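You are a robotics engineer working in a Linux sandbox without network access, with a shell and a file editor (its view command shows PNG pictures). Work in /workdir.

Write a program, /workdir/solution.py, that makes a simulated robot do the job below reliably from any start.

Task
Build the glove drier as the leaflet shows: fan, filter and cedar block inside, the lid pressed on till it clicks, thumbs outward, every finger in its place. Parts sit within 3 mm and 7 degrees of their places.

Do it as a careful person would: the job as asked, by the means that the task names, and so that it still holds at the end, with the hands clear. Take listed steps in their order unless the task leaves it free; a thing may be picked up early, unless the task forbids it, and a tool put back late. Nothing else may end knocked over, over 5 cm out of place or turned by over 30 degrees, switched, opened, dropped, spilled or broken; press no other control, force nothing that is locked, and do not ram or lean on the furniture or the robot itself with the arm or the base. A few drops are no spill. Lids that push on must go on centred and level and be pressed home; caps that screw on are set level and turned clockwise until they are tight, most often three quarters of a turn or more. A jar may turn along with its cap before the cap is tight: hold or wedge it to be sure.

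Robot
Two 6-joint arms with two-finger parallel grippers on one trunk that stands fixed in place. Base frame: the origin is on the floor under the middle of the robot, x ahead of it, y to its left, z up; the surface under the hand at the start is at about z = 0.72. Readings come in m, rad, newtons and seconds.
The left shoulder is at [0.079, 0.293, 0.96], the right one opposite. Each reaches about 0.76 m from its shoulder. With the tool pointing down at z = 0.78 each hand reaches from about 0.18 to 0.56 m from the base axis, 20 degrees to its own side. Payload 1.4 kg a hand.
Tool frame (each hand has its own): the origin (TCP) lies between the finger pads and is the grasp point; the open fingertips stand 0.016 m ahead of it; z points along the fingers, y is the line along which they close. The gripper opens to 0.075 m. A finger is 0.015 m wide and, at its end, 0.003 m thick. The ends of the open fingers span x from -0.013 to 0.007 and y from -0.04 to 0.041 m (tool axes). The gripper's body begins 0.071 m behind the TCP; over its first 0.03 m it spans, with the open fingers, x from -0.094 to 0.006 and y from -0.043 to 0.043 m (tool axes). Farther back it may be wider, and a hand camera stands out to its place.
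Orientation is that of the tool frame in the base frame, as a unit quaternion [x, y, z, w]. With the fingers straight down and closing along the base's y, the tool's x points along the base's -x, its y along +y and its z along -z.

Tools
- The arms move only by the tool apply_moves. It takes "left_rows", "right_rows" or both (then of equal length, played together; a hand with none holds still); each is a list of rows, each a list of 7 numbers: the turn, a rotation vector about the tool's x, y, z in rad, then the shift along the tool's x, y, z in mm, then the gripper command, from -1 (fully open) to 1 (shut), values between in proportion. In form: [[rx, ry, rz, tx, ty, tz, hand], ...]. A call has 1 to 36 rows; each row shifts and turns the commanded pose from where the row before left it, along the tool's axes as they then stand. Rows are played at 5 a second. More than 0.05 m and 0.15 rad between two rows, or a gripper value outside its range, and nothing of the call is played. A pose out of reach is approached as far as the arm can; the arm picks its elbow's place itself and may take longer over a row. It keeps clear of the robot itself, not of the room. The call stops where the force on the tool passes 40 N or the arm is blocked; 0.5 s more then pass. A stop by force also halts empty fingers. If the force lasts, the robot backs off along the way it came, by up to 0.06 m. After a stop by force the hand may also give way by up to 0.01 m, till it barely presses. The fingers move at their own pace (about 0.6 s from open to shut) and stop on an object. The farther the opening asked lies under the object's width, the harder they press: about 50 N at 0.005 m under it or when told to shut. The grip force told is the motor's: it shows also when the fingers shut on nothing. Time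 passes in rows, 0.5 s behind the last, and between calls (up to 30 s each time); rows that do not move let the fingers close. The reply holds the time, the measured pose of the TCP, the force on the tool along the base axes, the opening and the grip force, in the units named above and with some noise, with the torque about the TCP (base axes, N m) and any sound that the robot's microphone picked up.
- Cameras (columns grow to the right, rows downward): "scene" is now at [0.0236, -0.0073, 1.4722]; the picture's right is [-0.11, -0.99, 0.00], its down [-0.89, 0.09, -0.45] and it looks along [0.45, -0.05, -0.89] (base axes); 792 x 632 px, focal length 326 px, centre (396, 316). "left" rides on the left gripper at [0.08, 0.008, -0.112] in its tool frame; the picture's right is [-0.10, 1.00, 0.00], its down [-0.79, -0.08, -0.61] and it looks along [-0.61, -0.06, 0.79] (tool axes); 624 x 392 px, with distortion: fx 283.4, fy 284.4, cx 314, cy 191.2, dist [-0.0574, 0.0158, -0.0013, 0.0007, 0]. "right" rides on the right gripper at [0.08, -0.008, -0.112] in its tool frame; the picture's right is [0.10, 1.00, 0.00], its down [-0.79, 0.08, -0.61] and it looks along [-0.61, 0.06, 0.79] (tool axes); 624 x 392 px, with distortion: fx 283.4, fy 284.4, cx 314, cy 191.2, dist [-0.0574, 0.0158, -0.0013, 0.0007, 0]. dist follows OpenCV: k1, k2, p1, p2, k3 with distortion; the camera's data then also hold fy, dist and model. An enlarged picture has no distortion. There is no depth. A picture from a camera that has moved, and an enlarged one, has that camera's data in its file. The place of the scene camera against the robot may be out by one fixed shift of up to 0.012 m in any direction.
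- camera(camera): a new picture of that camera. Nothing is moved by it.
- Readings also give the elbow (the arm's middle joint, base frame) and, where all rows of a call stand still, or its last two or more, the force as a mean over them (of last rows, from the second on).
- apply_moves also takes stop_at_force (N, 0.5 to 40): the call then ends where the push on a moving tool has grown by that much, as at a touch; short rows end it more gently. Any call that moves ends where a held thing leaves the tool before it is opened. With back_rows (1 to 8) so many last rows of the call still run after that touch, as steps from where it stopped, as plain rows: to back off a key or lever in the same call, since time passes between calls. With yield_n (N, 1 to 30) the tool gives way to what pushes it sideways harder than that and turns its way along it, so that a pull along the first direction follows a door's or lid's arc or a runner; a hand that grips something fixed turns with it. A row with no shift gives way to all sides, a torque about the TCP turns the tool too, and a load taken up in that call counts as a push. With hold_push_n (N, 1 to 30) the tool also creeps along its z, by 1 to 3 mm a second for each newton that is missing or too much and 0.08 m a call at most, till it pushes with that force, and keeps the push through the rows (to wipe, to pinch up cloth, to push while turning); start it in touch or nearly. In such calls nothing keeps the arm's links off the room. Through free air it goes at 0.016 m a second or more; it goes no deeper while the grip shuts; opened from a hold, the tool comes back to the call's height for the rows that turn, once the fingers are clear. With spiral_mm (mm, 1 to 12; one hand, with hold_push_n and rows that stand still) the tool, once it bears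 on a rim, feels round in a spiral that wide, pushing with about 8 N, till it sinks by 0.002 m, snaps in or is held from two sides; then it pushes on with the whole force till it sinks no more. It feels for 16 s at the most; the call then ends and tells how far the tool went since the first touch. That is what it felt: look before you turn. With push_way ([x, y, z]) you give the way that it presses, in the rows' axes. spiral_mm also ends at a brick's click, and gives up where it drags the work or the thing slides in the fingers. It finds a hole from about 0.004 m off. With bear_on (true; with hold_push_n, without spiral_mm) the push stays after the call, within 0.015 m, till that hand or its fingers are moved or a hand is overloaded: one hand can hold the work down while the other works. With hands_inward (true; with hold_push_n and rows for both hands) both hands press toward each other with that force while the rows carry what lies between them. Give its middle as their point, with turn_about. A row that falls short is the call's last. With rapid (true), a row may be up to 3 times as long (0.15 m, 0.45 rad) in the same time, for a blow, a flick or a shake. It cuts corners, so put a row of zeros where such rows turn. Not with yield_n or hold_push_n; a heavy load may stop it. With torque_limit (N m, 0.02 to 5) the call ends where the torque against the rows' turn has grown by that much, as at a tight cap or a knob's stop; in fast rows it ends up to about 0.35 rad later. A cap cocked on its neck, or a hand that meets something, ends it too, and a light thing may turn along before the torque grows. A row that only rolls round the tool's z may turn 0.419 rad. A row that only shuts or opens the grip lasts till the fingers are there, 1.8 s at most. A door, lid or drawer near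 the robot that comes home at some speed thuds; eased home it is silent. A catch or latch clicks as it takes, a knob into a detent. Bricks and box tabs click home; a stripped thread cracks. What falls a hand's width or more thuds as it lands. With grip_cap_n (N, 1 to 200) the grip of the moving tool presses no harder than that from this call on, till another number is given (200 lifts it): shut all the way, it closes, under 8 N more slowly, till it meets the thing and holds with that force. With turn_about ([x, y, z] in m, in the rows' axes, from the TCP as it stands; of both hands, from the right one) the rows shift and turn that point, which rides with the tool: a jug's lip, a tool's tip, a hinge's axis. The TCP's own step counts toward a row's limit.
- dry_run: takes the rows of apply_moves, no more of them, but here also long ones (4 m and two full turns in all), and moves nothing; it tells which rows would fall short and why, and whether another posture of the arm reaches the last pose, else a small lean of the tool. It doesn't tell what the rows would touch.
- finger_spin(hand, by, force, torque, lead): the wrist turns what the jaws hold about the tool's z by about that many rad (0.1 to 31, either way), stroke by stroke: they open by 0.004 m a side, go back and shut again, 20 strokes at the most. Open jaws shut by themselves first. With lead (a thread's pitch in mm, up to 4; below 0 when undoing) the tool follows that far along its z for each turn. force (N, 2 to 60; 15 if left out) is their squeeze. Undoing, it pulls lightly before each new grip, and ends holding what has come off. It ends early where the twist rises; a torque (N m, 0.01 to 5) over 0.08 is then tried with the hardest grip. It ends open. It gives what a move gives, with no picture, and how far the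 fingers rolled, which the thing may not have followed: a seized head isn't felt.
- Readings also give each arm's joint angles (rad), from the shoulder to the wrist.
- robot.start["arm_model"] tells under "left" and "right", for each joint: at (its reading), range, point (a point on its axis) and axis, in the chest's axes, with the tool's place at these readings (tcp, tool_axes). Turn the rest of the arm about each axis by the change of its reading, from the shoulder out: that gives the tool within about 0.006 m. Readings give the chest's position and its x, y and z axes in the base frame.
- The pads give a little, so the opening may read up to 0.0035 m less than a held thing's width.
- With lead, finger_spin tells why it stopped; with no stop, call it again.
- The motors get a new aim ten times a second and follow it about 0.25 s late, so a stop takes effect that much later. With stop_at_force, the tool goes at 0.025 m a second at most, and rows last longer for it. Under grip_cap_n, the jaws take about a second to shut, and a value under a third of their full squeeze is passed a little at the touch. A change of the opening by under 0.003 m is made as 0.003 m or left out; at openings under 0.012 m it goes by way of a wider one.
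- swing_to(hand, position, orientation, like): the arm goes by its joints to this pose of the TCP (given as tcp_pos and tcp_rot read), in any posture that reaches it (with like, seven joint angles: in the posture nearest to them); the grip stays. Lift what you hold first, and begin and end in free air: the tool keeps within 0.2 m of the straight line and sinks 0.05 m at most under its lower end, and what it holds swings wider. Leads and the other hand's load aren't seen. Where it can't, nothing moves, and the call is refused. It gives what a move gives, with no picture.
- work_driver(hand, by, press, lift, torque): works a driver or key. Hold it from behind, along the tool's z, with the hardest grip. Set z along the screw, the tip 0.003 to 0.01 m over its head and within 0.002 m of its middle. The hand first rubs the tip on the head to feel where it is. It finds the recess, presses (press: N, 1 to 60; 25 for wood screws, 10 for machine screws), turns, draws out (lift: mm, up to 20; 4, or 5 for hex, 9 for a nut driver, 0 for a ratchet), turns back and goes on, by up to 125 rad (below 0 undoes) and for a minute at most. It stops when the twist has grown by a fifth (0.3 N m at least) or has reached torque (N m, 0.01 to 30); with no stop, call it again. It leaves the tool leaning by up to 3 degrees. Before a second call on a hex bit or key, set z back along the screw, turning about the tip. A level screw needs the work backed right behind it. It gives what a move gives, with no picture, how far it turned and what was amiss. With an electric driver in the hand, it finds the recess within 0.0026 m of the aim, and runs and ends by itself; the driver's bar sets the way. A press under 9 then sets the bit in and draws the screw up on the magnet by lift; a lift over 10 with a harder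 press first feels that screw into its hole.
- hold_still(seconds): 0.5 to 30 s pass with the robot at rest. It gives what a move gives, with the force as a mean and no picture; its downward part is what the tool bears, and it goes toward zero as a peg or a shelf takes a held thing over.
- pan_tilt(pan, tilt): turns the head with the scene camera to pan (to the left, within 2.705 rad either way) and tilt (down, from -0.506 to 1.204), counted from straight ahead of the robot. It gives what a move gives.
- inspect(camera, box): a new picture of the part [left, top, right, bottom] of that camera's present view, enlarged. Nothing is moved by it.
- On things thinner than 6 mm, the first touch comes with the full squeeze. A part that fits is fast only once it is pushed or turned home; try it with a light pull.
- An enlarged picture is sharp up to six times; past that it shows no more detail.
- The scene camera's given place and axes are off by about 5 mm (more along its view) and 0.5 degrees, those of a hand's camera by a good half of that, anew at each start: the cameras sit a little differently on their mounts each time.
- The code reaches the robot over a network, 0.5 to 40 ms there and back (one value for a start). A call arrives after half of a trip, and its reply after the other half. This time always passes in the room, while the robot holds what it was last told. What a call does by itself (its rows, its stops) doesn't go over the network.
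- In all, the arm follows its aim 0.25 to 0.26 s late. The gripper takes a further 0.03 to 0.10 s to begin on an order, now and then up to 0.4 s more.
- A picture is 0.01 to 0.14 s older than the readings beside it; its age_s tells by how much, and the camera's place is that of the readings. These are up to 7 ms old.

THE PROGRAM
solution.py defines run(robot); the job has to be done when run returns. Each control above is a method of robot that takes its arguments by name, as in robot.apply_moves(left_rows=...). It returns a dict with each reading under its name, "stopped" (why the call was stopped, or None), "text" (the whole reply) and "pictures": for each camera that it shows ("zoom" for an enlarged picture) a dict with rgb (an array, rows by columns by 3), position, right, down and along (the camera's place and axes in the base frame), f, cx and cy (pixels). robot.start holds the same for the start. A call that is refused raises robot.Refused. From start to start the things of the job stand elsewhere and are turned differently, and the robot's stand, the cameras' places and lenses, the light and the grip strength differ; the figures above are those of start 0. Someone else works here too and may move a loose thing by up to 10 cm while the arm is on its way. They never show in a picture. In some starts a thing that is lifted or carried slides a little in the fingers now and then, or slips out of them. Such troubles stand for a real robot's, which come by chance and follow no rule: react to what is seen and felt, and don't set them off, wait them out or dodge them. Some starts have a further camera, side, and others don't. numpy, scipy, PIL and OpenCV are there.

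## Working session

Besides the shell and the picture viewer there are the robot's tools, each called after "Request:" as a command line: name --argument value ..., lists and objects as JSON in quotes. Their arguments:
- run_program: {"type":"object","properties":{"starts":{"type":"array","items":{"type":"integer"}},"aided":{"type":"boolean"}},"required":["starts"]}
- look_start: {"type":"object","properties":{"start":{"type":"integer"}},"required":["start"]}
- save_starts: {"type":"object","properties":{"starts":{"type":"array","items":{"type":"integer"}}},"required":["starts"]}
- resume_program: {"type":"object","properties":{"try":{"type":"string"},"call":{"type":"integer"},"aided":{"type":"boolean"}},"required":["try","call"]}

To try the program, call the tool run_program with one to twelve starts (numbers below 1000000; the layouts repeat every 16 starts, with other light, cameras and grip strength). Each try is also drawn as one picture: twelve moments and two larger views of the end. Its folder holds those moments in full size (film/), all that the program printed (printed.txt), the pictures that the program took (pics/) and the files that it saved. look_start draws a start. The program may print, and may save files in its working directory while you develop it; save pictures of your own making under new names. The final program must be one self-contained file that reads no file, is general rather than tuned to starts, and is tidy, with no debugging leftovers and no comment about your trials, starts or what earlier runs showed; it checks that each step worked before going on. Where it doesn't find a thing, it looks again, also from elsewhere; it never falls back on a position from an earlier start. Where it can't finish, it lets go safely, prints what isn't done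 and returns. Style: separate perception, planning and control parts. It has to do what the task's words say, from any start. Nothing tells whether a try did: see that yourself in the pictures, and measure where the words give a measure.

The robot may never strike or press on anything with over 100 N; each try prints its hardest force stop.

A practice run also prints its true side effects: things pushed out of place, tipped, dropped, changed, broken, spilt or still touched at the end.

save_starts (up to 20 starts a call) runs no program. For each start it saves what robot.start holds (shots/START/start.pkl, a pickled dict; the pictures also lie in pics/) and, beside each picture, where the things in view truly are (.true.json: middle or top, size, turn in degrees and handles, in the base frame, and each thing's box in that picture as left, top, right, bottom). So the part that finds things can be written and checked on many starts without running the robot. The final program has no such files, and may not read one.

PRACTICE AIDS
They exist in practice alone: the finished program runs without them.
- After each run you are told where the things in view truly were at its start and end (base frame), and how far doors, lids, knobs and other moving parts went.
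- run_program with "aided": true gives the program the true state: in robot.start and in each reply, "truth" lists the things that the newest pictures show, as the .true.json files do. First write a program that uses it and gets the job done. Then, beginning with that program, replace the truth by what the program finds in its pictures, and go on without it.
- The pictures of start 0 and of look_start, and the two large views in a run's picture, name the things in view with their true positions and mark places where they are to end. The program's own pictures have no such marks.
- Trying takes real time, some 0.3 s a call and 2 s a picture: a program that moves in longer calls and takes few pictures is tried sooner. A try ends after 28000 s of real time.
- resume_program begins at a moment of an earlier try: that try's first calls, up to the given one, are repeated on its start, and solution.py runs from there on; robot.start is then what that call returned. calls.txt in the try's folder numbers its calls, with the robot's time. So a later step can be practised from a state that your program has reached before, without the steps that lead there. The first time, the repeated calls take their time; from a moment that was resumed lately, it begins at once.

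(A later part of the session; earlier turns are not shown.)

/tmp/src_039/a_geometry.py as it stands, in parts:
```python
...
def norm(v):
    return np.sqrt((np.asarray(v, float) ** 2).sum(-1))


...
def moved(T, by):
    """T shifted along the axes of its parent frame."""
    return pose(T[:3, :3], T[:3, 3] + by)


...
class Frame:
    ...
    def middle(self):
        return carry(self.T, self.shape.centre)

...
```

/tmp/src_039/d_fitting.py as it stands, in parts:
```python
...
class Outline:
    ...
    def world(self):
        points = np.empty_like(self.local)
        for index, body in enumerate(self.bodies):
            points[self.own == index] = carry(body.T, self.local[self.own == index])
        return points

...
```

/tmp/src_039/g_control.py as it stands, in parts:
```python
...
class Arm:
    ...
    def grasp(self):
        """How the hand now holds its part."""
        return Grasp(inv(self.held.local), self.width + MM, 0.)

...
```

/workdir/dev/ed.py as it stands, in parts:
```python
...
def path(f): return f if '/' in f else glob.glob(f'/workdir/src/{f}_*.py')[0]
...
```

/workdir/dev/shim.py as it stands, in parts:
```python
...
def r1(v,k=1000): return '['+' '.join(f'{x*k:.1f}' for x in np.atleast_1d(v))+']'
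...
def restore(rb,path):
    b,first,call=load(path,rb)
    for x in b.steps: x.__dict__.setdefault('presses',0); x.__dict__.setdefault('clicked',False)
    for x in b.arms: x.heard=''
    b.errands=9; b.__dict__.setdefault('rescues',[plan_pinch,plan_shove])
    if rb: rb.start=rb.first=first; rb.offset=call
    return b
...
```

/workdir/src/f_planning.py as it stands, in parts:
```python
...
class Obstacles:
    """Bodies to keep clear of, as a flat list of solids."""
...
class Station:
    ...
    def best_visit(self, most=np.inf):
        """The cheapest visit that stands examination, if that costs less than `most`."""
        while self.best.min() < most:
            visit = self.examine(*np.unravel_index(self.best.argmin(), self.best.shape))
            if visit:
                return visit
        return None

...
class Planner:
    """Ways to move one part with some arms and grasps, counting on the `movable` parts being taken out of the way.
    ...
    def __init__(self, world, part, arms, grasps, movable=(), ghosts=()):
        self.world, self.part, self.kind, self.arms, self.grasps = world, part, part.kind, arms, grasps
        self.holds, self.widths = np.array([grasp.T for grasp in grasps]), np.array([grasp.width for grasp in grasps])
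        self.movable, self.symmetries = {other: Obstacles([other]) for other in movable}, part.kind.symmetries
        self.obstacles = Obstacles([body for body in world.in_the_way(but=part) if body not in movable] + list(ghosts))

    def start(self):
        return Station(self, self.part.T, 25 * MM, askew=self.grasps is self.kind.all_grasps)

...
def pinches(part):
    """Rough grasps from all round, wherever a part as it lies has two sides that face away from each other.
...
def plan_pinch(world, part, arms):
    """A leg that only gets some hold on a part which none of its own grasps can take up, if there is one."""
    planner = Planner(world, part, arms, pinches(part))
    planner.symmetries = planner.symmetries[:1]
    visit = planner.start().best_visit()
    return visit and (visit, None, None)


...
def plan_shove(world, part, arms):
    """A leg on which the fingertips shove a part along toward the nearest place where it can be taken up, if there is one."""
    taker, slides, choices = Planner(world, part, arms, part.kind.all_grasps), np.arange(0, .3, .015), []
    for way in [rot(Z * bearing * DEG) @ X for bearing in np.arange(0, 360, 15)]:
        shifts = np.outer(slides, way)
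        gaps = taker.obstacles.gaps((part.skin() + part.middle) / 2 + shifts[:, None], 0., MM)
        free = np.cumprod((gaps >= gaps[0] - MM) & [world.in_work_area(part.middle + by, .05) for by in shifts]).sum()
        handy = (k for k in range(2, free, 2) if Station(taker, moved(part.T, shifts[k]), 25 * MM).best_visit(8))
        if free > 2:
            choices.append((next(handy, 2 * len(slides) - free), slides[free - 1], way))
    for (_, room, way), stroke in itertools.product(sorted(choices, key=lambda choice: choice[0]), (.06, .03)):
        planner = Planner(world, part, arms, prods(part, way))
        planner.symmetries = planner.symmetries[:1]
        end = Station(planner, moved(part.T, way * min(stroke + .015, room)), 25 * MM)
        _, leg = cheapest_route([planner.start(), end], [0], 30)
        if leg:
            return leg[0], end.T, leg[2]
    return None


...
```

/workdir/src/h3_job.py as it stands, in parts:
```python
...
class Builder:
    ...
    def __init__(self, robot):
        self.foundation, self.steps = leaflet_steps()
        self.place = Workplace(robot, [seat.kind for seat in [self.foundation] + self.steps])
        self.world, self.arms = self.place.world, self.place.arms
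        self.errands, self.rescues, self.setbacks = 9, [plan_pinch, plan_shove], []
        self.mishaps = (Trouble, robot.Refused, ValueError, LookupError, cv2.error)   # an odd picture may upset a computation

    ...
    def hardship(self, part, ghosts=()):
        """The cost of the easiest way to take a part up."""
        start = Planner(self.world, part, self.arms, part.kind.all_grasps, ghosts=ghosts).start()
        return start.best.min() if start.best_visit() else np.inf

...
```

```bash
cd /workdir; cut -c1-190 runs/040_start124/log.txt | grep -v "^  File\|^    [a-z~]" | head -90; cat /tmp/pall.txt | head -80
```

```text
== right thumb t=1092 medium finger@[574.3 -33.0 752.0] right z[-0.6 0.0 -0.8] y[-0.0 -1.0 -0.0] STOP[293.8 -212.5 729.1][0.0 0.0 1.0] cpu 9
   [1] tool 1.7/0.3 ag 0.63 0.90/320 d 0.7/0.2  e-t[-15.0 -3.1 -0.4] y-90.0 t0
   [2] tool 0.8/0.2 ag 0.58 0.77/320 d 0.2/0.2  e-t[-15.1 -3.1 -0.4] y-90.0 t0
   [3] tool 1.7/0.1 ag 0.60 0.73/320 d 2.0/0.6  e-t[-15.9 -3.5 -1.2] y-90.0 t1
   [4] tool 0.2/0.2 ag 0.81 0.75/320 d 0.8/1.1 p[-0.3 1.6 21.5] r[0.8 0.6 0.1] e-t[-17.1 -1.3 0.5] y135.0 t0
   [5] tool 0.8/0.1 ag 0.84 0.88/320 d 3.1/0.2  e-t[-15.7 -3.1 0.1] y135.0 t0
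== right thumb t=1145 thumb@[629.1 -20.4 729.9] right z[-0.8 -0.6 0.2] y[-0.2 -0.1 -1.0] PINCH cpu 3
   [6] tool 1.6/0.5 ag 0.56 0.56/320 d 0.9/0.2  
   [7] tool 0.6/0.0 ag 0.59 0.63/320 d 0.3/0.7  
!! t=1159 right thumb: the fingers shut to 0 mm on the thumb
  confirms thumb False 0.0 0.67
!! t=1166 the thumb isn't where it was
  over thumb 0.69 [651.5 -12.8 729.0] tilt 90
   [8] tool 1.1/0.1 ag 0.72
  closer [651.5 -12.8 729.0] thumb -> thumb 0.65 [652.3 -13.4 729.0] tilt 89 
== right thumb t=1198 thumb@[652.3 -13.4 729.0] right z[-0.9 -0.2 0.4] y[0.4 -0.0 0.9] SHOVE[-11.6 43.5 0.0] cpu 12
   [9] tool 0.8/0.1 ag 0.65 0.76/320 d 0.5/0.5  
   [10] tool 0.8/0.2 ag 0.79 0.77/320 d 0.3/0.1  
  confirms thumb False 0.05 1.0
!! t=1222 the thumb isn't where it was
  over thumb 0.57 [644.3 24.3 739.2] tilt 66
   [11] tool 1.8/0.4 ag 0.76
  closer [644.3 24.3 739.2] thumb -> thumb? 0.54 [652.9 25.4 729.0] tilt 90 
   [12] tool 2.5/0.4 ag 0.75
  closer [652.9 25.4 729.0] thumb -> thumb? 0.43 [651.1 23.5 729.0] tilt 90 
!! t=1252 right thumb: no hand can get at the thumb
  confirms thumb True 0.37 1.0
!! t=1273 right thumb: no hand can get at the thumb
  confirms thumb True 0.37 1.0
!! t=1294 right thumb: no hand can get at the thumb
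  confirms thumb True 0.37 1.0
!! t=1317 right thumb: no hand can get at the thumb
  confirms thumb True 0.36 1.0
!! t=1341 right thumb: no hand can get at the thumb
  confirms thumb True 0.37 1.0
!! t=1364 right thumb: no hand can get at the thumb
  confirms thumb True 0.39 1.0
!! t=1386 right thumb: no hand can get at the thumb
  confirms thumb True 0.38 1.0
!! t=1406 right thumb: no hand can get at the thumb
  confirms thumb True 0.37 1.0
!! t=1426 right thumb: no hand can get at the thumb
  confirms thumb True 0.37 1.0
!! t=1447 right thumb: no hand can get at the thumb
  confirms thumb True 0.38 1.0
!! t=1467 right thumb: no hand can get at the thumb
  confirms thumb True 0.38 1.0
Traceback (most recent call last):
dv.Trouble: too many setbacks (right thumb)

END t=1488 real 597 cpu 275 {'apply_moves': (39, 103), 'inspects': (99, 168), 'swing_to': (36, 28), 'dry_run': (25, 7), 'inspectr': (22, 12), 'inspectl': (2, 1)}
L0 stops 6 cpu 135
   cedar block [252.1 -447.3 741.0] up[-0.0 0.0 1.0] 7.8 little finger l15*>Z | 6.9 medium finger r16>Z | 8.3 medium finger l16>Z | 5.7 medium finger l16>Z | 7.4 r30
   left wrist tube [244.1 -385.9 758.0] up[0.0 0.0 1.0] / [237.3 247.4 758.0] up[-0.0 -0.0 1.0] 4.0 r44>Z | 0.6 l44
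   right wrist tube [237.3 247.4 758.0] up[-0.0 -0.0 1.0] 5.9 l18*>Z | 0.6 r44
L1 stops 5 cpu 177
   cedar block [181.4 -363.1 738.6] up[0.4 -0.1 0.9] 4.9 medium finger l16>Z | 3.7 palm r28>Z | 28.6 r50*~>X | 13.8 r50*>Z | 1.5 r30
   left palm [439.9 -319.8 768.0] up[0.0 0.0 1.0] / [245.9 330.0 768.0] up[0.0 -0.0 1.0] 4.2 l28>Z | 1.0 r28
L2 stops 4 cpu 150
   cedar block [309.0 -335.4 741.0] up[0.0 -0.0 1.0] 7.2 little finger l15*>Z | 5.8 medium finger l16>Z | 2.9 r30
   right palm [263.9 -543.7 734.6] up[-1.0 -0.0 0.0] 16.2 r61*>X | 8.2 r33*>Z | 0.3 r28
L3 stops 7 cpu 241
   cedar block [280.5 -324.5 741.0] up[0.0 -0.0 1.0] 8.2 thumb r18>Z | 8.5 medium finger l16>Z | 7.8 r30
   filter [270.8 -456.7 729.4] up[0.1 1.0 0.1] 30.9 r30*~>X | 14.8 r8>X | 7.6 r8>Z | 1.8 r8
   left palm [454.9 -430.5 768.0] up[-0.0 -0.0 1.0] / [406.9 517.6 734.0] up[1.0 0.0 -0.0] 4.5 r28>Z | 1.2 l28
   right palm [406.9 517.6 734.0] up[1.0 0.0 -0.0] 15.6 l61*>X | 7.6 l33*
L4 stops 4 cpu 201
   cedar block [196.7 -238.8 741.0] up[-0.0 0.0 1.0] 4.8 little finger r15>Z | 10.2 r50~>Z | 2.3 r30
   fan [200.9 210.6 741.0] up[0.0 0.0 1.0] 8.9 l56*~
   right palm [395.7 -554.5 734.0] up[1.0 0.0 -0.0] 15.5 r61*>X | 7.5 r33*>Z | 0.1 r28
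L5 stops 2 cpu 111
   cedar block [181.7 -262.0 738.0] up[0.4 -0.1 0.9] 3.0 little finger l15>Z | 3.2 medium finger l16>Z | inf r38*
L6 stops 2 cpu 157
   cedar block [430.3 -219.0 741.0] up[0.0 -0.0 1.0] 6.2 little finger l15>Z | 7.2 thumb r18>Z | 6.2 r30
L7 stops 4 cpu 192
   cedar block [431.9 -198.1 741.0] up[-0.0 -0.0 1.0] 7.5 little finger l15>Z | 14.9 medium finger l16*>X | 5.0 r30
   right thumb [208.6 294.7 729.0] up[1.0 -0.0 0.0] 13.9 l18*>X | 3.9 r18*
   right ring finger [285.8 163.2 737.0] up[1.0 0.0 0.0] / [385.9 475.3 728.0] up[1.0 -0.0 0.0] 6.9 r16*
   right index finger [385.9 475.3 728.0] up[1.0 -0.0 0.0] 11.0 l16*>X | 3.8 r16*
L8 stops 0 cpu 146

L9 stops 3 cpu 134
   cedar block [424.8 -399.0 741.0] up[-0.0 0.0 1.0] 5.7 medium finger r16>Z | 2.3 r30
   filter [229.3 -277.0 744.0] up[-0.0 -0.0 1.0] 14.7 r8*~>Z | 0.1 r8
   right little finger [555.3 248.8 727.4] up[1.0 -0.0 0.0] 12.6 l15*>X | 4.6 r15*
L10 stops 5 cpu 164
   cedar block [363.2 -495.9 739.0] up[0.2 0.2 1.0] 4.3 medium finger r16>Z | 6.3 medium finger r16>Z | 1.6 r30
   right wrist tube [193.0 279.6 758.0] up[0.0 0.0 1.0] 8.1 l18*>Z | 2.6 r30
   right palm [504.5 446.9 734.0] up[1.0 0.0 0.0] 17.2 l61*>X | 8.3 l33*
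   right thumb [550.3 -372.4 728.9] up[1.0 -0.0 0.0] 5.7 r18*
   right little finger [554.0 237.5 726.7] up[1.0 -0.1 0.0] 14.3 l15*>X | 4.8 r15*
L11 stops 3 cpu 131
   cedar block [290.4 -449.9 739.0] up[0.0 0.3 1.0] 7.1 medium finger r16>Z | 5.5 medium finger l16>Z | 4.0 r30
   right little finger [614.9 219.8 727.2] up[1.0 0.1 0.0] 13.6 l15*>X | 4.0 r15*
L12 stops 4 cpu 170
   cedar block [268.5 -348.8 741.0] up[0.0 -0.0 1.0] 6.7 little finger l15>Z | 8.2 medium finger r16>Z | 15.7 thumb r18*>X | 4.2 r30
   right palm [619.8 -424.3 734.0] up[1.0 0.0 0.0] 21.3 r61*~>X | 7.3 r33*
   right thumb [347.9 159.2 738.0] up[1.0 0.0 0.0] 8.3 l18*
L13 stops 4 cpu 97
   cedar block [307.2 -416.1 741.0] up[-0.0 0.0 1.0] 6.0 thumb r18>Z | 4.2 little finger l15>Z | 3.9 medium finger l16>Z | 5.5 medium finger l16>Z | 3.5 r30
L14 stops 4 cpu 137
   cedar block [289.4 -373.3 741.0] up[-0.0 -0.0 1.0] 4.4 medium finger r16>Z | 5.2 medium finger l16>Z | 2.8 r50
   right wrist tube [206.2 -230.8 758.0] up[-0.0 -0.0 1.0] 5.4 r44>Z | 0.1 r30
   left palm [378.1 -262.5 768.0] up[0.0 0.0 1.0] / [219.0 366.4 768.0] up[-0.0 0.0 1.0] 4.4 l28>Z | 0.9 l28
L15 stops 5 cpu 272
   cedar block [307.4 -218.0 741.0] up[-0.0 0.0 1.0] 4.9 thumb l18>Z | 5.9 little finger l15>Z | 4.8 l50
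   right palm [559.0 -513.1 734.0] up[1.0 0.0 0.0] 17.1 r61*>X | 7.3 r33*
   right thumb [604.5 364.8 728.9] up[1.0 -0.0 0.0] 12.4 l18*>X | 3.9 r18*
   right index finger [609.5 216.1 731.7] up[1.0 -0.1 -0.2] 13.0 l16*>X | 3.9 r16*
```

```bash
cd /workdir; grep -A4 PINCH runs/0*/log.txt | grep 'PINCH\|!!' | sed 's/runs.//; s/.log.txt//' | cut -c1-175 | head -50
```

```text
039_start119:== right index finger t=1330 medium finger@[613.1 2.9 736.0] right z[-0.9 -0.4 0.1] y[0.0 -0.2 -1.0] PINCH cpu 2
039_start119-!! t=1347 right index finger: the fingers shut to 0 mm on the medium finger
040_start124:== right thumb t=1145 thumb@[629.1 -20.4 729.9] right z[-0.8 -0.6 0.2] y[-0.2 -0.1 -1.0] PINCH cpu 3
040_start124-!! t=1159 right thumb: the fingers shut to 0 mm on the thumb
```

```bash
cd /workdir; python3 - <<'E'
import sys; sys.path.insert(0,'dev'); from ed import *
sub('h3','[plan_pinch, plan_shove]','[plan_shove, plan_pinch]')
sub('dev/shim.py','[plan_pinch,plan_shove]','[plan_shove,plan_pinch]')
sub('f','''    planner = Planner(world, part, arms, pinches(part))
    planner.symmetries = planner.symmetries[:1]
    visit = planner.start().best_visit()
    return visit and (visit, None, None)
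''','''    grasps = [grasp for grasp in pinches(part) if part.kind not in TUBES or abs(grasp.T[2, 1]) < .6]   # a dome slips away
    visit = Planner(world, part, arms, grasps).start().best_visit()
    return visit and (visit, None, None)
''')
sub('f','''        planner.symmetries = planner.symmetries[:1]
''','')
sub('f','''        self.movable, self.symmetries = {other: Obstacles([other]) for other in movable}, part.kind.symmetries
''','''        self.movable = {other: Obstacles([other]) for other in movable}
        self.symmetries = part.kind.symmetries[:1] if grasps[0].rough else part.kind.symmetries
''')
sub('f','''            choices.append((next(handy, 2 * len(slides) - free), slides[free - 1], way))
''','''            choices.append((next(handy, len(slides) + 10 * way[0]), slides[free - 1], way))
''')
sub('f','''    """A leg on which the fingertips shove a part along toward the nearest place where it can be taken up, if there is one."""
''','''    """A leg on which the fingertips shove a part toward the nearest place where it can be taken up, or else nearer."""
''')
sub('f','''        if free > 2:
''','''        if free > 2 and way[0] * (part.middle[0] - world.mat.T[0, 3]) < .01:
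''')
E
cat > /tmp/t1.py <<'E'
import sys; sys.path.insert(0,'/workdir/dev')
from p3 import *
for run,ck,x,y,dy in [(('039_start124',1,629,-20,0),('039_start124',13,629,-20,0),('039_start124',13,629,-20,-.09)),(('039_start119',16,613,3,0),('039_start119',16,613,3,-.06),('039_start119',16,613,3,.1))][int(sys.argv[1])]:
    b=restore(None,f'/workdir/runs/{run}/ck_{ck}.pkl')
    for a in b.arms: a.failures=[]
    part=min(b.world.parts,key=lambda p:norm(p.middle[:2]-(x/1e3,y/1e3))); part.T=moved(part.T,Y*dy)
    print('pinch',plan_pinch(b.world,part,b.arms))
    for k in range(4):
        t=time.time(); leg=plan_shove(b.world,part,b.arms)
        print(run,ck,r1(part.middle),leg and (leg[0].arm.name,r1(leg[1][:3,3]-part.T[:3,3]),'z',r1((part.T@leg[0].grasp.T)[:3,2],1)),round(time.time()-t))
        if not leg: break
        part.T=leg[1]; h=b.hardship(part)
        if h<20: print('   hardship',h); break
E
(python3 /tmp/t1.py 0 >/tmp/o0 2>&1 & python3 /tmp/t1.py 1 > /tmp/o1 2>&1; wait); cat /tmp/o0 /tmp/o1
```

```text
pinch (<dv.Visit object at 0x7f8748de97f0>, None, None)
039_start124 1 [629.1 -20.4 729.9] ('right', '[-37.5 65.0 0.0]', 'z', '[0.6 0.6 -0.5]') 6
   hardship 6.526131247207686
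pinch None
039_start124 13 [629.1 -20.4 729.9] ('left', '[-19.4 72.4 0.0]', 'z', '[0.6 0.6 -0.5]') 6
039_start124 13 [609.7 52.1 729.9] ('left', '[0.0 60.0 0.0]', 'z', '[0.5 0.5 -0.6]') 3
   hardship 3.060880691102081
pinch None
039_start124 13 [629.1 -110.4 729.9] ('right', '[-45.0 0.0 0.0]', 'z', '[0.3 -0.8 -0.5]') 4
039_start124 13 [584.1 -110.4 729.9] ('right', '[0.0 -75.0 0.0]', 'z', '[0.2 -0.2 -0.9]') 3
039_start124 13 [584.1 -185.4 729.9] ('right', '[0.0 -75.0 0.0]', 'z', '[0.2 -0.2 -0.9]') 2
   hardship 1.6172888066585656
pinch None
039_start119 16 [613.1 2.9 736.0] ('right', '[0.0 -75.0 0.0]', 'z', '[0.2 -0.6 -0.8]') 5
039_start119 16 [613.1 -72.1 736.0] ('right', '[-15.0 -26.0 0.0]', 'z', '[0.3 -0.7 -0.6]') 5
   hardship 3.597796155282678
pinch None
039_start119 16 [613.1 -57.1 736.0] ('right', '[-15.5 -58.0 0.0]', 'z', '[0.2 -0.6 -0.8]') 4
   hardship 2.3735177900893207
pinch None
039_start119 16 [613.1 102.9 736.0] ('left', '[0.0 75.0 0.0]', 'z', '[0.3 0.7 -0.6]') 3
   hardship 3.014131218352418
```

```bash
cd /workdir; ls; wc -l src/*; cat dev/build.sh; cat /tmp/t1.py; grep -n "def prods" -A48 src/f_planning.py
```

```text
data
dev
pics
runs
shots
snaps
solution.py
src
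start0
   266 src/a_geometry.py
   308 src/b_models.py
   148 src/c_kinematics.py
   359 src/d_fitting.py
   175 src/e1_world.py
   398 src/e2_survey.py
   120 src/e3_looks.py
   476 src/f_planning.py
   264 src/g_control.py
   179 src/h1_workplace.py
   301 src/h2_handling.py
   229 src/h3_job.py
  3223 total
#!/bin/bash
# single-file build -> $1 (default /workdir/solution.py)
cd /workdir; python3 - "${1:-/workdir/solution.py}" <<'P'
import glob,sys
s='\n\n'.join(open(f).read().rstrip('\n')+'\n' for f in sorted(glob.glob('src/*.py')))
open(sys.argv[1],'w').write(s); compile(s,'solution','exec')
P
import sys; sys.path.insert(0,'/workdir/dev')
from p3 import *
for run,ck,x,y,dy in [(('039_start124',1,629,-20,0),('039_start124',13,629,-20,0),('039_start124',13,629,-20,-.09)),(('039_start119',16,613,3,0),('039_start119',16,613,3,-.06),('039_start119',16,613,3,.1))][int(sys.argv[1])]:
    b=restore(None,f'/workdir/runs/{run}/ck_{ck}.pkl')
    for a in b.arms: a.failures=[]
    part=min(b.world.parts,key=lambda p:norm(p.middle[:2]-(x/1e3,y/1e3))); part.T=moved(part.T,Y*dy)
    print('pinch',plan_pinch(b.world,part,b.arms))
    for k in range(4):
        t=time.time(); leg=plan_shove(b.world,part,b.arms)
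        print(run,ck,r1(part.middle),leg and (leg[0].arm.name,r1(leg[1][:3,3]-part.T[:3,3]),'z',r1((part.T@leg[0].grasp.T)[:3,2],1)),round(time.time()-t))
        if not leg: break
        part.T=leg[1]; h=b.hardship(part)
        if h<20: print('   hardship',h); break
355:def prods(part, way):
356-    """Places for the fingertips just behind a part that is to be shoved along `way`, as grasps of no width."""
357-    skin, grasps = part.skin(), []
358-    heel = np.r_[part.middle[:2], skin[:, 2].min() + 5.5 * MM] + way * ((skin - part.middle) @ way).min()
359-    for lean, bearing, roll in itertools.product(np.arange(10, 61, 10), *[np.arange(0, 360, 22.5)] * 2):
360-        R = rot(Z * bearing * DEG) @ rot(Y * lean * DEG) @ rot(Z * roll * DEG) @ DOWNWARD
361-        overhang = max(-R[:, 2] @ way, 0)
362-        for back in np.array([11, 17]) * MM + overhang * .02:
363-            tcp = heel - way * back - R @ FINGERTIP.mean(0) * MM
364-            grasps.append(Grasp(inv(part.T) @ pose(R, tcp), 0., 8 * overhang + 2 * abs(R[:, 1] @ way) + back / .01))
365-    return grasps
366-
367-
368-def plan_shove(world, part, arms):
369-    """A leg on which the fingertips shove a part toward the nearest place where it can be taken up, or else nearer."""
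370-    taker, slides, choices = Planner(world, part, arms, part.kind.all_grasps), np.arange(0, .3, .015), []
371-    for way in [rot(Z * bearing * DEG) @ X for bearing in np.arange(0, 360, 15)]:
372-        shifts = np.outer(slides, way)
373-        gaps = taker.obstacles.gaps((part.skin() + part.middle) / 2 + shifts[:, None], 0., MM)
374-        free = np.cumprod((gaps >= gaps[0] - MM) & [world.in_work_area(part.middle + by, .05) for by in shifts]).sum()
375-        handy = (k for k in range(2, free, 2) if Station(taker, moved(part.T, shifts[k]), 25 * MM).best_visit(8))
376-        if free > 2 and way[0] * (part.middle[0] - world.mat.T[0, 3]) < .01:
377-            choices.append((next(handy, len(slides) + 10 * way[0]), slides[free - 1], way))
378-    for (_, room, way), stroke in itertools.product(sorted(choices, key=lambda choice: choice[0]), (.06, .03)):
379-        planner = Planner(world, part, arms, prods(part, way))
380-        end = Station(planner, moved(part.T, way * min(stroke + .015, room)), 25 * MM)
381-        _, leg = cheapest_route([planner.start(), end], [0], 30)
382-        if leg:
383-            return leg[0], end.T, leg[2]
384-    return None
385-
386-
387-def plan_view(world, arms, spot, beside, ghosts, sought=None):
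388-    """An arm and a posture from which its camera sees a spot well, from another side than the points `beside` do.
389-
390-    `ghosts` are further bodies to keep clear of. The part `sought` is what is thought to be there.
391-    """
392-    ways = np.array([rot(Z * bearing) @ rot(Y * slant) @ Z for bearing in np.arange(0, 360, 20) * DEG
393-                     for slant in np.array([8, 22, 36, 50, 62]) * DEG])
394-    obstacles, others, choices = Obstacles(world.in_the_way() + ghosts), Obstacles(world.in_the_way(but=sought)), []
395-    targets = sought.skin() if sought else spot + grid((.02, .01), (.02, .01), 0, 0, 0, 0)[:, :3]
396-    targets = targets[::len(targets) // 25 + 1]
397-    lines = targets[:, None] + ways[:, None, None] * np.arange(4, 200, 4)[:, None] * MM
398-    hidden = (others.gaps(lines.reshape(-1, *lines.shape[2:]), -MM, MM) < 0).reshape(len(ways), -1).mean(1)
399-    parallax = np.arccos(np.clip((ways @ unit(beside - spot).T).max(1), -1, 1))
400-    costs = np.maximum(40 * DEG - parallax, 0) * 3 + 3 * np.abs(.87 - ways[:, 2]) + 4 * hidden
401-    eyes = np.array([pose(aligning(Z, -way) @ rot(Z * roll) @ rot(-X * 14 * DEG), spot + way * distance) for way in ways
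402-                     for distance in (.24, .3) for roll in np.arange(0, 360, 30) * DEG])
403-    costs = np.repeat(np.where(hidden < .8, costs, np.inf), len(eyes) // len(ways))
```

```bash
cd /workdir; sed -n 1,354p src/f_planning.py
```

```text
# ======================================================================================
# Planning: grasps, regrasps and paths
# ======================================================================================

def hand_points():
    """Points over the fingers and the gripper's body, which finger each rides on, and the berth each needs."""
    points, rides = [np.r_[GRIPPER.skin(15 * MM), CAMERA_MOUNT.skin(12 * MM)]], [0]
    for side, finger in zip((1, -1), FINGERS):
        fine, coarse = finger.skin(3 * MM), finger.skin(8 * MM)
        points.append(np.r_[fine[fine[:, 2] > -15 * MM], coarse[coarse[:, 2] <= -15 * MM]])
        rides.append(side)
    rides, points = np.repeat(rides, [len(p) for p in points]), np.vstack(points)
    return points, rides, .055 * (12 * MM - points[:, 2])


HAND_POINTS, HAND_RIDES, HAND_BERTH = hand_points()
EXTREMES = np.unique((HAND_POINTS @ np.r_[box(1, .3, (.2, 3)), box(1, 1, (-1, .3)), box(.2, 1, (.1, 1))].T).argmax(0))
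HAND_EXTREMES, EXTREME_RIDES = np.c_[HAND_POINTS[EXTREMES], np.ones(len(EXTREMES))], HAND_RIDES[EXTREMES]
LIMB_BALLS = [(1, np.linspace((0, 0, .16), (0, 0, UPPER_ARM), 3), .06),
              (2, np.linspace((0, 0, .03), (FOREARM[0], 0, FOREARM[1]), 7), .055),
              (3, np.linspace((0, 0, 0), (0, 0, -WRIST), 3), .05),
              (3, np.linspace((.03, 0, -.02), (.06, 0, -WRIST), 3), .048)]


def hand_at(opening):
    return HAND_POINTS + np.outer(HAND_RIDES, Y) * opening / 2


class Obstacles:
    """Bodies to keep clear of, as a flat list of solids."""

    def __init__(self, bodies):
        self.planes, corners = [], []
        for body in bodies:
            T = body.T
            for solid in body.shape.bulk:
                self.planes.append(solid.planes @ inv(T))
                corners.append(carry(T, solid.corners))
        self.low, self.high = np.array([c.min(0) for c in corners]), np.array([c.max(0) for c in corners])

    def gaps(self, points, berth, enough):
        """The room that points of shape (poses, n, 3) have beyond their berth, for each pose, up to `enough`."""
        berth = np.broadcast_to(berth, points.shape[:2]).ravel()
        flat, gaps = points.reshape(-1, 3), np.full(len(berth), enough)
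        low, high = flat - (berth + enough)[:, None], flat + (berth + enough)[:, None]
        for k in np.flatnonzero(((self.low < high.max(0)) & (self.high > low.min(0))).all(1)):
            near = np.flatnonzero(low[:, 2] < self.high[k, 2])
            near = near[((low[near] < self.high[k]) & (high[near] > self.low[k])).all(1)]
            depth = (flat[near] @ self.planes[k][:, :3].T + self.planes[k][:, 3]).max(1)
            gaps[near] = np.minimum(gaps[near], depth - berth[near])
        return gaps.reshape(points.shape[:2]).min(1)

    def arm_gaps(self, arm, q, opening, enough, load=None):
        """The room left round an arm, and the points of its `load` in the tool's axes, at postures (n, 6)."""
        def placed(T, points):
            return points @ T[:, :3, :3].transpose(0, 2, 1) + T[:, None, :3, 3]

        frames = arm.model.frames(q)
        sets = [(frames[link], balls, radius) for link, balls, radius in LIMB_BALLS]
        sets.append((frames[6], hand_at(opening), HAND_BERTH))
        if load is not None:
            sets.append((frames[6], load, 0.))
        return np.min([self.gaps(placed(T, points), berth, enough) for T, points, berth in sets], 0)


def backed_off(tool, way, distance):
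    """Tool poses moved back along the fingers (way 0) or straight up (way 1)."""
    T = tool.copy()
    T[..., :3, 3] += (Z if way else -tool[..., :3, 2]) * distance
    return T


def likeness(tools, other):
    """1 for poses that are the same as another, falling to 0 at about 40 mm or 30 degrees from it."""
    return np.maximum(1 - norm(tools[..., :3, 3] - other[:3, 3]) / .04 - norm(norm(tools[..., :3, :3] - other[:3, :3])) / .8, 0)


def near_trunk(arm, q):
    """Whether, at any of these postures, the robot may refuse to bring its hand so close to itself."""
    return q[:, 2].max() > 2.3 or Obstacles([Frame(shape=TRUNK)]).arm_gaps(arm, q, OPEN, .1).min() < 40 * MM


def posture_costs(arm, q, care):
    """For postures (2, n, 6) at work and lifted: a joint near its end, a stretched or folded elbow and a reach across cost more."""
    room, stretch = joint_room(q).min(0), np.maximum(1.5 - q[..., 2].min(0), 0)
    cost = 2 * (np.maximum(.3 - room, 0) / .25) ** 2 + care * (stretch / .4) ** 2 + 2 * np.maximum(q[0, ..., 2] - 2.3, 0)
    return np.where(room > .05, cost + (np.maximum(-q[0, ..., 0] * arm.side - .9, 0) / .2) ** 2, np.inf)


class Visit:
    """How an arm holds a part at one place, and how it comes and goes there with open fingers.

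    The tool comes in turned from the grasp by `skew`, and the part is left to settle between the shutting
    fingers. The `blockers` are loose parts that have to be taken out of its way first.
    """

    STAND_OFF = 45 * MM

    def __init__(self, arm, symmetry, grasp, opening, way, skew=np.eye(4), blockers=()):
        self.arm, self.symmetry, self.grasp, self.opening, self.way = arm, symmetry, grasp, opening, way
        self.skew, self.blockers, self.allowed = skew, blockers, False


class Station:
    """A pose at which a part is taken up or set down, with a cost for each arm, symmetry and grasp.

    The costs start from the postures and from what has failed before; `examine` adds what the obstacles have to say.
    """

    SKEWS = [(0, 0), (10, 0), (-10, 0), (0, 14), (0, -14), (12, 15), (12, -15), (-12, 15), (-12, -15)]

    def __init__(self, planner, T, rise, push=0., toll=0., askew=False, easy_lean=50 * DEG):
        self.kind, self.grasps, self.arms, self.obstacles = planner.kind, planner.grasps, planner.arms, planner.obstacles
        self.T, self.rise, self.visits, self.movable, self.symmetries = T, rise, {}, planner.movable, planner.symmetries
        self.itself = Obstacles([Frame(T, None, self.kind.shape)])
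        angles = np.array(self.SKEWS if askew else self.SKEWS[:1]) * DEG
        self.skews = np.array([shift(0, 0, 8 * MM) @ pose(rot([x, 0, z])) @ shift(0, 0, -8 * MM) for x, z in angles])
        tools = (T @ self.symmetries)[:, None, None] @ planner.holds @ self.skews[:, None]
        self.tools = tools.reshape(-1, len(self.grasps), 4, 4)
        lean = np.arccos(np.clip(-self.tools[..., 2, 2], -1, 1))
        lever = norm((self.tools[..., :3, 3] - self.tools[..., :3, :3] @ (.044, 0, .22) - T[:3, 3])[..., :2])
        cost = (lean / easy_lean) ** 2 + (lever / .1) ** 2 * push / 28 + toll + [grasp.cost / 2 for grasp in self.grasps]
        cost += np.tile(norm(angles) / (4 * DEG), len(self.symmetries))[:, None] * (1 + planner.widths / .1)
        clear = self._roughly_clear(planner)
        self.costs = np.full((len(self.arms), *cost.shape), np.inf)
        for costs, arm in zip(self.costs, self.arms):
            costs[clear] = cost[clear] + self._reach_costs(arm, self.tools[clear], 1 if push else .5)
        self.best = self.costs.min(1)

    def _roughly_clear(self, planner):
        """At which of the tool's poses the outermost points of the hand meet nothing."""
        hand = self.tools @ HAND_EXTREMES.T + self.tools[..., 1:2] * np.outer(planner.widths / 2, EXTREME_RIDES)[:, None]
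        hand = hand[..., :3, :].swapaxes(-1, -2)
        clear = hand[..., 2].min(-1) > planner.world.mat.T[2, 3] - MAT_THICKNESS
        if clear.any():
            clear[clear] = self.obstacles.gaps(hand[clear], HAND_BERTH[EXTREMES], MM) > 0
        return clear

    def _reach_costs(self, arm, tools, care):
        q = np.array([arm.model.readings(backed_off(tools, 1, height)) for height in (0, self.rise)])
        return posture_costs(arm, q, care) + 1.5 * sum(likeness(tools, failed) for failed in arm.failures)

    def examine(self, a, g):
        """The visit for this arm and grasp; None if looking at it has changed its cost."""
        s = self.costs[a, :, g].argmin()
        if (a, s, g) not in self.visits:
            self.costs[a, s, g] += self._find_visit(a, s, g)
        elif self._allowed(self.visits[a, s, g], self.tools[s, g]):
            return self.visits[a, s, g]
        else:
            self.costs[a, s, g] = np.inf
            self.costs[a] += .5 * likeness(self.tools, self.tools[s, g])
        self.best[a] = self.costs[a].min(0)
        return None

    def best_visit(self, most=np.inf):
        """The cheapest visit that stands examination, if that costs less than `most`."""
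        while self.best.min() < most:
            visit = self.examine(*np.unravel_index(self.best.argmin(), self.best.shape))
            if visit:
                return visit
        return None

    def _find_visit(self, a, s, g):
        """Choose the way in and the opening of the fingers; gives the cost of the room and the view that they leave."""
        arm, grasp, tool = self.arms[a], self.grasps[g], self.tools[s, g]
        ample, least = 6 * MM, np.inf
        lifted = arm.model.readings(np.array([backed_off(tool, 1, self.rise * k) for k in (0, .5, 1)]))
        spare = self.obstacles.arm_gaps(arm, lifted, grasp.width, ample).min()
        for way, play in itertools.product((0, 1), (9 * MM, 5 * MM, 2.5 * MM)) if spare > 0 else ():
            handicap, opening = .15 * way + (9 * MM - play) * 60, min(grasp.width + 2 * play, OPEN)
            if handicap >= least:
                continue
            q = arm.model.readings(np.array([backed_off(tool, way, Visit.STAND_OFF * k) for k in (0, .2, .45, .7, 1)]))
            if joint_room(q).min() > .03 and self.itself.arm_gaps(arm, q, opening, ample).min() > -1 * MM:
                gap = min(spare, self.obstacles.arm_gaps(arm, q, opening, ample).min())
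                blockers = [part for part, bulk in self.movable.items()
                            if gap > 0 and bulk.arm_gaps(arm, np.r_[q, lifted], opening, ample).min() < MM]
                cost = handicap + 2 * (1 - gap / ample) ** 2 + 2 * REGRASP_TOLL * len(blockers)
                cost += self._blindness(arm, backed_off(tool, way, 28 * MM)) if gap > 0 else np.inf
                if cost < least:
                    least, (symmetry, skew) = cost, divmod(s, len(self.skews))
                    self.visits[a, s, g] = Visit(arm, self.symmetries[symmetry], grasp, opening, way, self.skews[skew], blockers)
        return least

    def _blindness(self, arm, tool):
        """A cost for other things hiding the part from the hand's camera, and for that looking too flat or too steeply."""
        eye, shape = tool @ arm.eye.local, self.kind.shape
        targets = carry(self.T, shape.centre + box(1, 1, 1) * (shape.high - shape.low) * .35)
        rays = np.linspace(eye[:3, 3], targets, 30, axis=1)[:, 2:-2]
        hidden = (self.obstacles.gaps(rays, 0., MM) < 0).mean()
        slant, askance = angle_between(eye[:3, 2], -Z) / DEG, np.arccos(abs(eye[:3, 2] @ self.T[:3, 2])) / DEG
        return 5 * hidden ** 3 + (max(slant - 50, 0) / 25) ** 2 + (max(32 - askance, 0) / 30) ** 2 * self.kind.round

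    def _allowed(self, visit, tool):
        """Ask the robot, once, whether it will come this close to its own body."""
        if not visit.allowed:
            arm, poses = visit.arm, [tool, backed_off(tool, visit.way, visit.STAND_OFF), backed_off(tool, 1, self.rise)]
            visit.allowed = all(arm.allows(nudged(arm, q, (-9 * MM, 0, -3 * MM))[None], visit.opening)
                                for q in arm.model.readings(np.array(poses)) if near_trunk(arm, q[None]))
        return visit.allowed


REGRASP_TOLL = 3.


def cheapest_chain(best, stopovers):
    """The cost and the links (station, hold, station) of the best way from station 0 to station 1.

    `best` has the cost of each hold, that is of each arm with each grasp, at each station.
    """
    holding, sources, history, totals = best[0], np.zeros(best.shape[1], int), [], []
    for count in range(max(stopovers) + 1):
        arrival = holding + best
        history.append((sources, arrival.argmin(1)))
        totals.append(arrival[1].min() if count in stopovers else np.inf)
        departure = arrival.min(1)[:, None] + REGRASP_TOLL + best
        departure[:2] = np.inf
        holding, sources = departure.min(0), departure.argmin(0)
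    links, station = [], 1
    for sources, holds in history[np.argmin(totals)::-1]:
        links.insert(0, (sources[holds[station]], holds[station], station))
        station = links[0][0]
    return min(totals), links


def cheapest_route(stations, stopovers, most=np.inf):
    """The cost and the first leg (visit, next station, visit there) of the best way from station 0 to station 1."""
    best, shape = np.array([station.best.ravel() for station in stations]), stations[0].best.shape
    while True:
        cost, links = cheapest_chain(best, stopovers)
        if cost >= most:
            return np.inf, None
        visits = []
        for source, hold, target in links:
            for n in (source, target):
                visits.append(stations[n].examine(*np.unravel_index(hold, shape)))
                best[n] = stations[n].best.ravel()
        if all(visits):
            return cost, (visits[0], stations[links[0][2]], visits[1])


def free_spots(world, part, count=5, shun=()):
    """Places on the mat, well apart and away from the parts to `shun`, with the most room round them."""
    spots = carry(world.mat.T, grid((.16, .02), (.38, .02), 0, 0, 0, 0)[:, :3] + (-.06, 0, 0))
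    spots = spots[np.abs(carry(inv(world.mat.T), spots)[:, 0] + .06) < .17 - part.shape.reach]
    spots = spots[spots[:, 0] > .28]
    things = [body for body in world.in_the_way(but=part) if body not in (world.mat, world.table)]
    room = Obstacles(things).gaps(spots[:, None] + np.outer([8, 50, 150], Z) * MM, 0., .12)
    fittings = np.vstack([s.corners for s in world.mat.shape.solids[2:]])
    room = np.minimum(room, norm(spots[:, None] - carry(world.mat.T, fittings)).min(1) + 15 * MM)
    room -= np.abs(spots[:, 0] - .33) * .1
    for other in shun:
        room[norm(spots - other.middle) < .19 + part.shape.reach] = 0
    chosen = []
    while len(chosen) < count and room.max() > min(part.shape.reach, 24 * MM):
        chosen.append(spots[room.argmax()])
        room[norm(spots - chosen[-1]) < .09] = 0
    return chosen


class Planner:
    """Ways to move one part with some arms and grasps, counting on the `movable` parts being taken out of the way.

    A leg is (the visit that takes it up, the pose on the mat where it is set down or None for its seat, the visit there).
    `ghosts` are further bodies to keep clear of.
    """

    def __init__(self, world, part, arms, grasps, movable=(), ghosts=()):
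        self.world, self.part, self.kind, self.arms, self.grasps = world, part, part.kind, arms, grasps
        self.holds, self.widths = np.array([grasp.T for grasp in grasps]), np.array([grasp.width for grasp in grasps])
        self.movable = {other: Obstacles([other]) for other in movable}
        self.symmetries = part.kind.symmetries[:1] if grasps[0].rough else part.kind.symmetries
        self.obstacles = Obstacles([body for body in world.in_the_way(but=part) if body not in movable] + list(ghosts))

    def start(self):
        return Station(self, self.part.T, 25 * MM, askew=self.grasps is self.kind.all_grasps)

    def _stopovers(self, shun=()):
        """Poses on the mat at which the part may be set down to be taken up another way."""
        kind, stations = self.kind, []
        for spot, up in itertools.product(free_spots(self.world, self.part, shun=shun), kind.ups):
            upright = up[2] == 1
            for yaw in np.arange(0, 2 * np.pi / (len(kind.symmetries) if upright else 1), 30 * DEG):
                T = kind.resting(up, yaw, spot)
                skin = carry(moved(T, 3 * MM * Z), kind.shape.skin(5 * MM))
                if self.obstacles.gaps(skin[None], np.minimum(8 * MM, skin[:, 2] - spot[2] - MM), MM)[0] > 0:
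                    stations.append(Station(self, T, 20 * MM, toll=0 if upright else 1))
        return stations

    def _goal(self, seat):
        easy_lean = (14 if self.kind is FILTER else 50) * DEG
        return Station(self, seat.T, self.kind.sinks + 15 * MM, self.kind.push, easy_lean=easy_lean)

    def transfer(self, seat, shun=()):
        """The cost of getting the part into a seat, and the first leg of that.

        With parts to `shun`, the first leg only takes it to a place on the mat away from these.
        """
        ends = [self.start(), self._goal(seat)]
        cost, leg = (np.inf, None) if shun else cheapest_route(ends, [0], REGRASP_TOLL + 3)
        if not leg and all(station.best_visit() for station in ends):
            cost, leg = cheapest_route(ends + self._stopovers(shun), range(bool(shun), 4))
        return cost, leg and (leg[0], None if leg[1] is ends[1] else leg[1].T, leg[2])

    def release(self, seat=None):
        """The rest of a leg for a part that is held: into the seat if that can be, else onto the mat."""
        visit = seat and self._goal(seat).best_visit(6)
        if visit:
            return None, visit
        back = [Station(self, self.part.origin, 20 * MM)] if self.kind.large and self.part.origin is not None else []
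        stations = [station for station in self._stopovers() + back if station.best_visit(20)]
        if not stations:
            raise Trouble(f"there is nowhere to put the {self.part.name} as it is held")
        station = min(stations, key=lambda station: station.best.min())
        return station.T, station.best_visit()


def pinches(part):
    """Rough grasps from all round, wherever a part as it lies has two sides that face away from each other.

    The sides may stand at an angle to the pads; the part then turns as the fingers shut.
    """
    cell, pad, nearby, grasps = 1.5 * MM, np.ones((8, 10)), np.ones((5, 5)), []
    skin, half = carry(part.T, part.shape.skin(cell)) - part.middle, int(part.shape.reach / cell) + 8
    for bearing, slant, lean in itertools.product(np.arange(0, 360, 15), (0, 12, -12), leans(60, 10)):
        R = rot(Z * bearing * DEG) @ rot(X * slant * DEG) @ rot(Y * lean * DEG) @ DOWNWARD
        points, sides = skin @ R, np.full((2, 2 * half, 2 * half), -1, np.float32)
        for side, sign in zip(sides, (1, -1)):
            np.maximum.at(side, tuple((points[:, ::2] / cell + half).astype(int).T), sign * points[:, 1])
        left, right = (cv2.dilate(side, pad) for side in sides)
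        width, middle = left + right, (left - right) / 2
        slope = (cv2.dilate(middle, nearby) - cv2.erode(middle, nearby)) / (4 * cell)
        firm = (cv2.dilate(width, nearby) < width + 2 * MM) & (cv2.erode(width, nearby) > np.maximum(.6 * width, 3 * MM))
        cells = np.argwhere(firm & (slope < 1.9) & (width < OPEN - 7 * MM))
        width, slope = width[tuple(cells.T)], slope[tuple(cells.T)]
        tcps = np.insert((cells - half) * cell, 1, middle[tuple(cells.T)], 1) - 8 * MM * Z
        above = tcps @ R[2] + (FINGERTIP * MM @ R[2]).min() - abs(R[2, 1]) * width / 2 > skin[:, 2].min() + 1.2 * MM
        strips = np.where(above, np.round(tcps[:, 0] / part.shape.reach * 2.5), np.nan)
        for strip in np.unique(strips[above]):
            within = np.flatnonzero(strips == strip)
            for k in {within[pick(tcps[within] @ R[2])] for pick in (np.argmin, np.argmax)}:
                cost = 4 * slope[k] + abs(strip) + abs(slant) / 6 + (tcps[k] - tcps[within].mean(0)) @ R[2] / .02
                grasps.append(Grasp(inv(part.T) @ pose(R, part.middle + R @ tcps[k]), float(width[k]), cost, rough=True))
    return grasps


def plan_pinch(world, part, arms):
    """A leg that only gets some hold on a part which none of its own grasps can take up, if there is one."""
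    grasps = [grasp for grasp in pinches(part) if part.kind not in TUBES or abs(grasp.T[2, 1]) < .6]   # a dome slips away
    visit = Planner(world, part, arms, grasps).start().best_visit()
    return visit and (visit, None, None)
```

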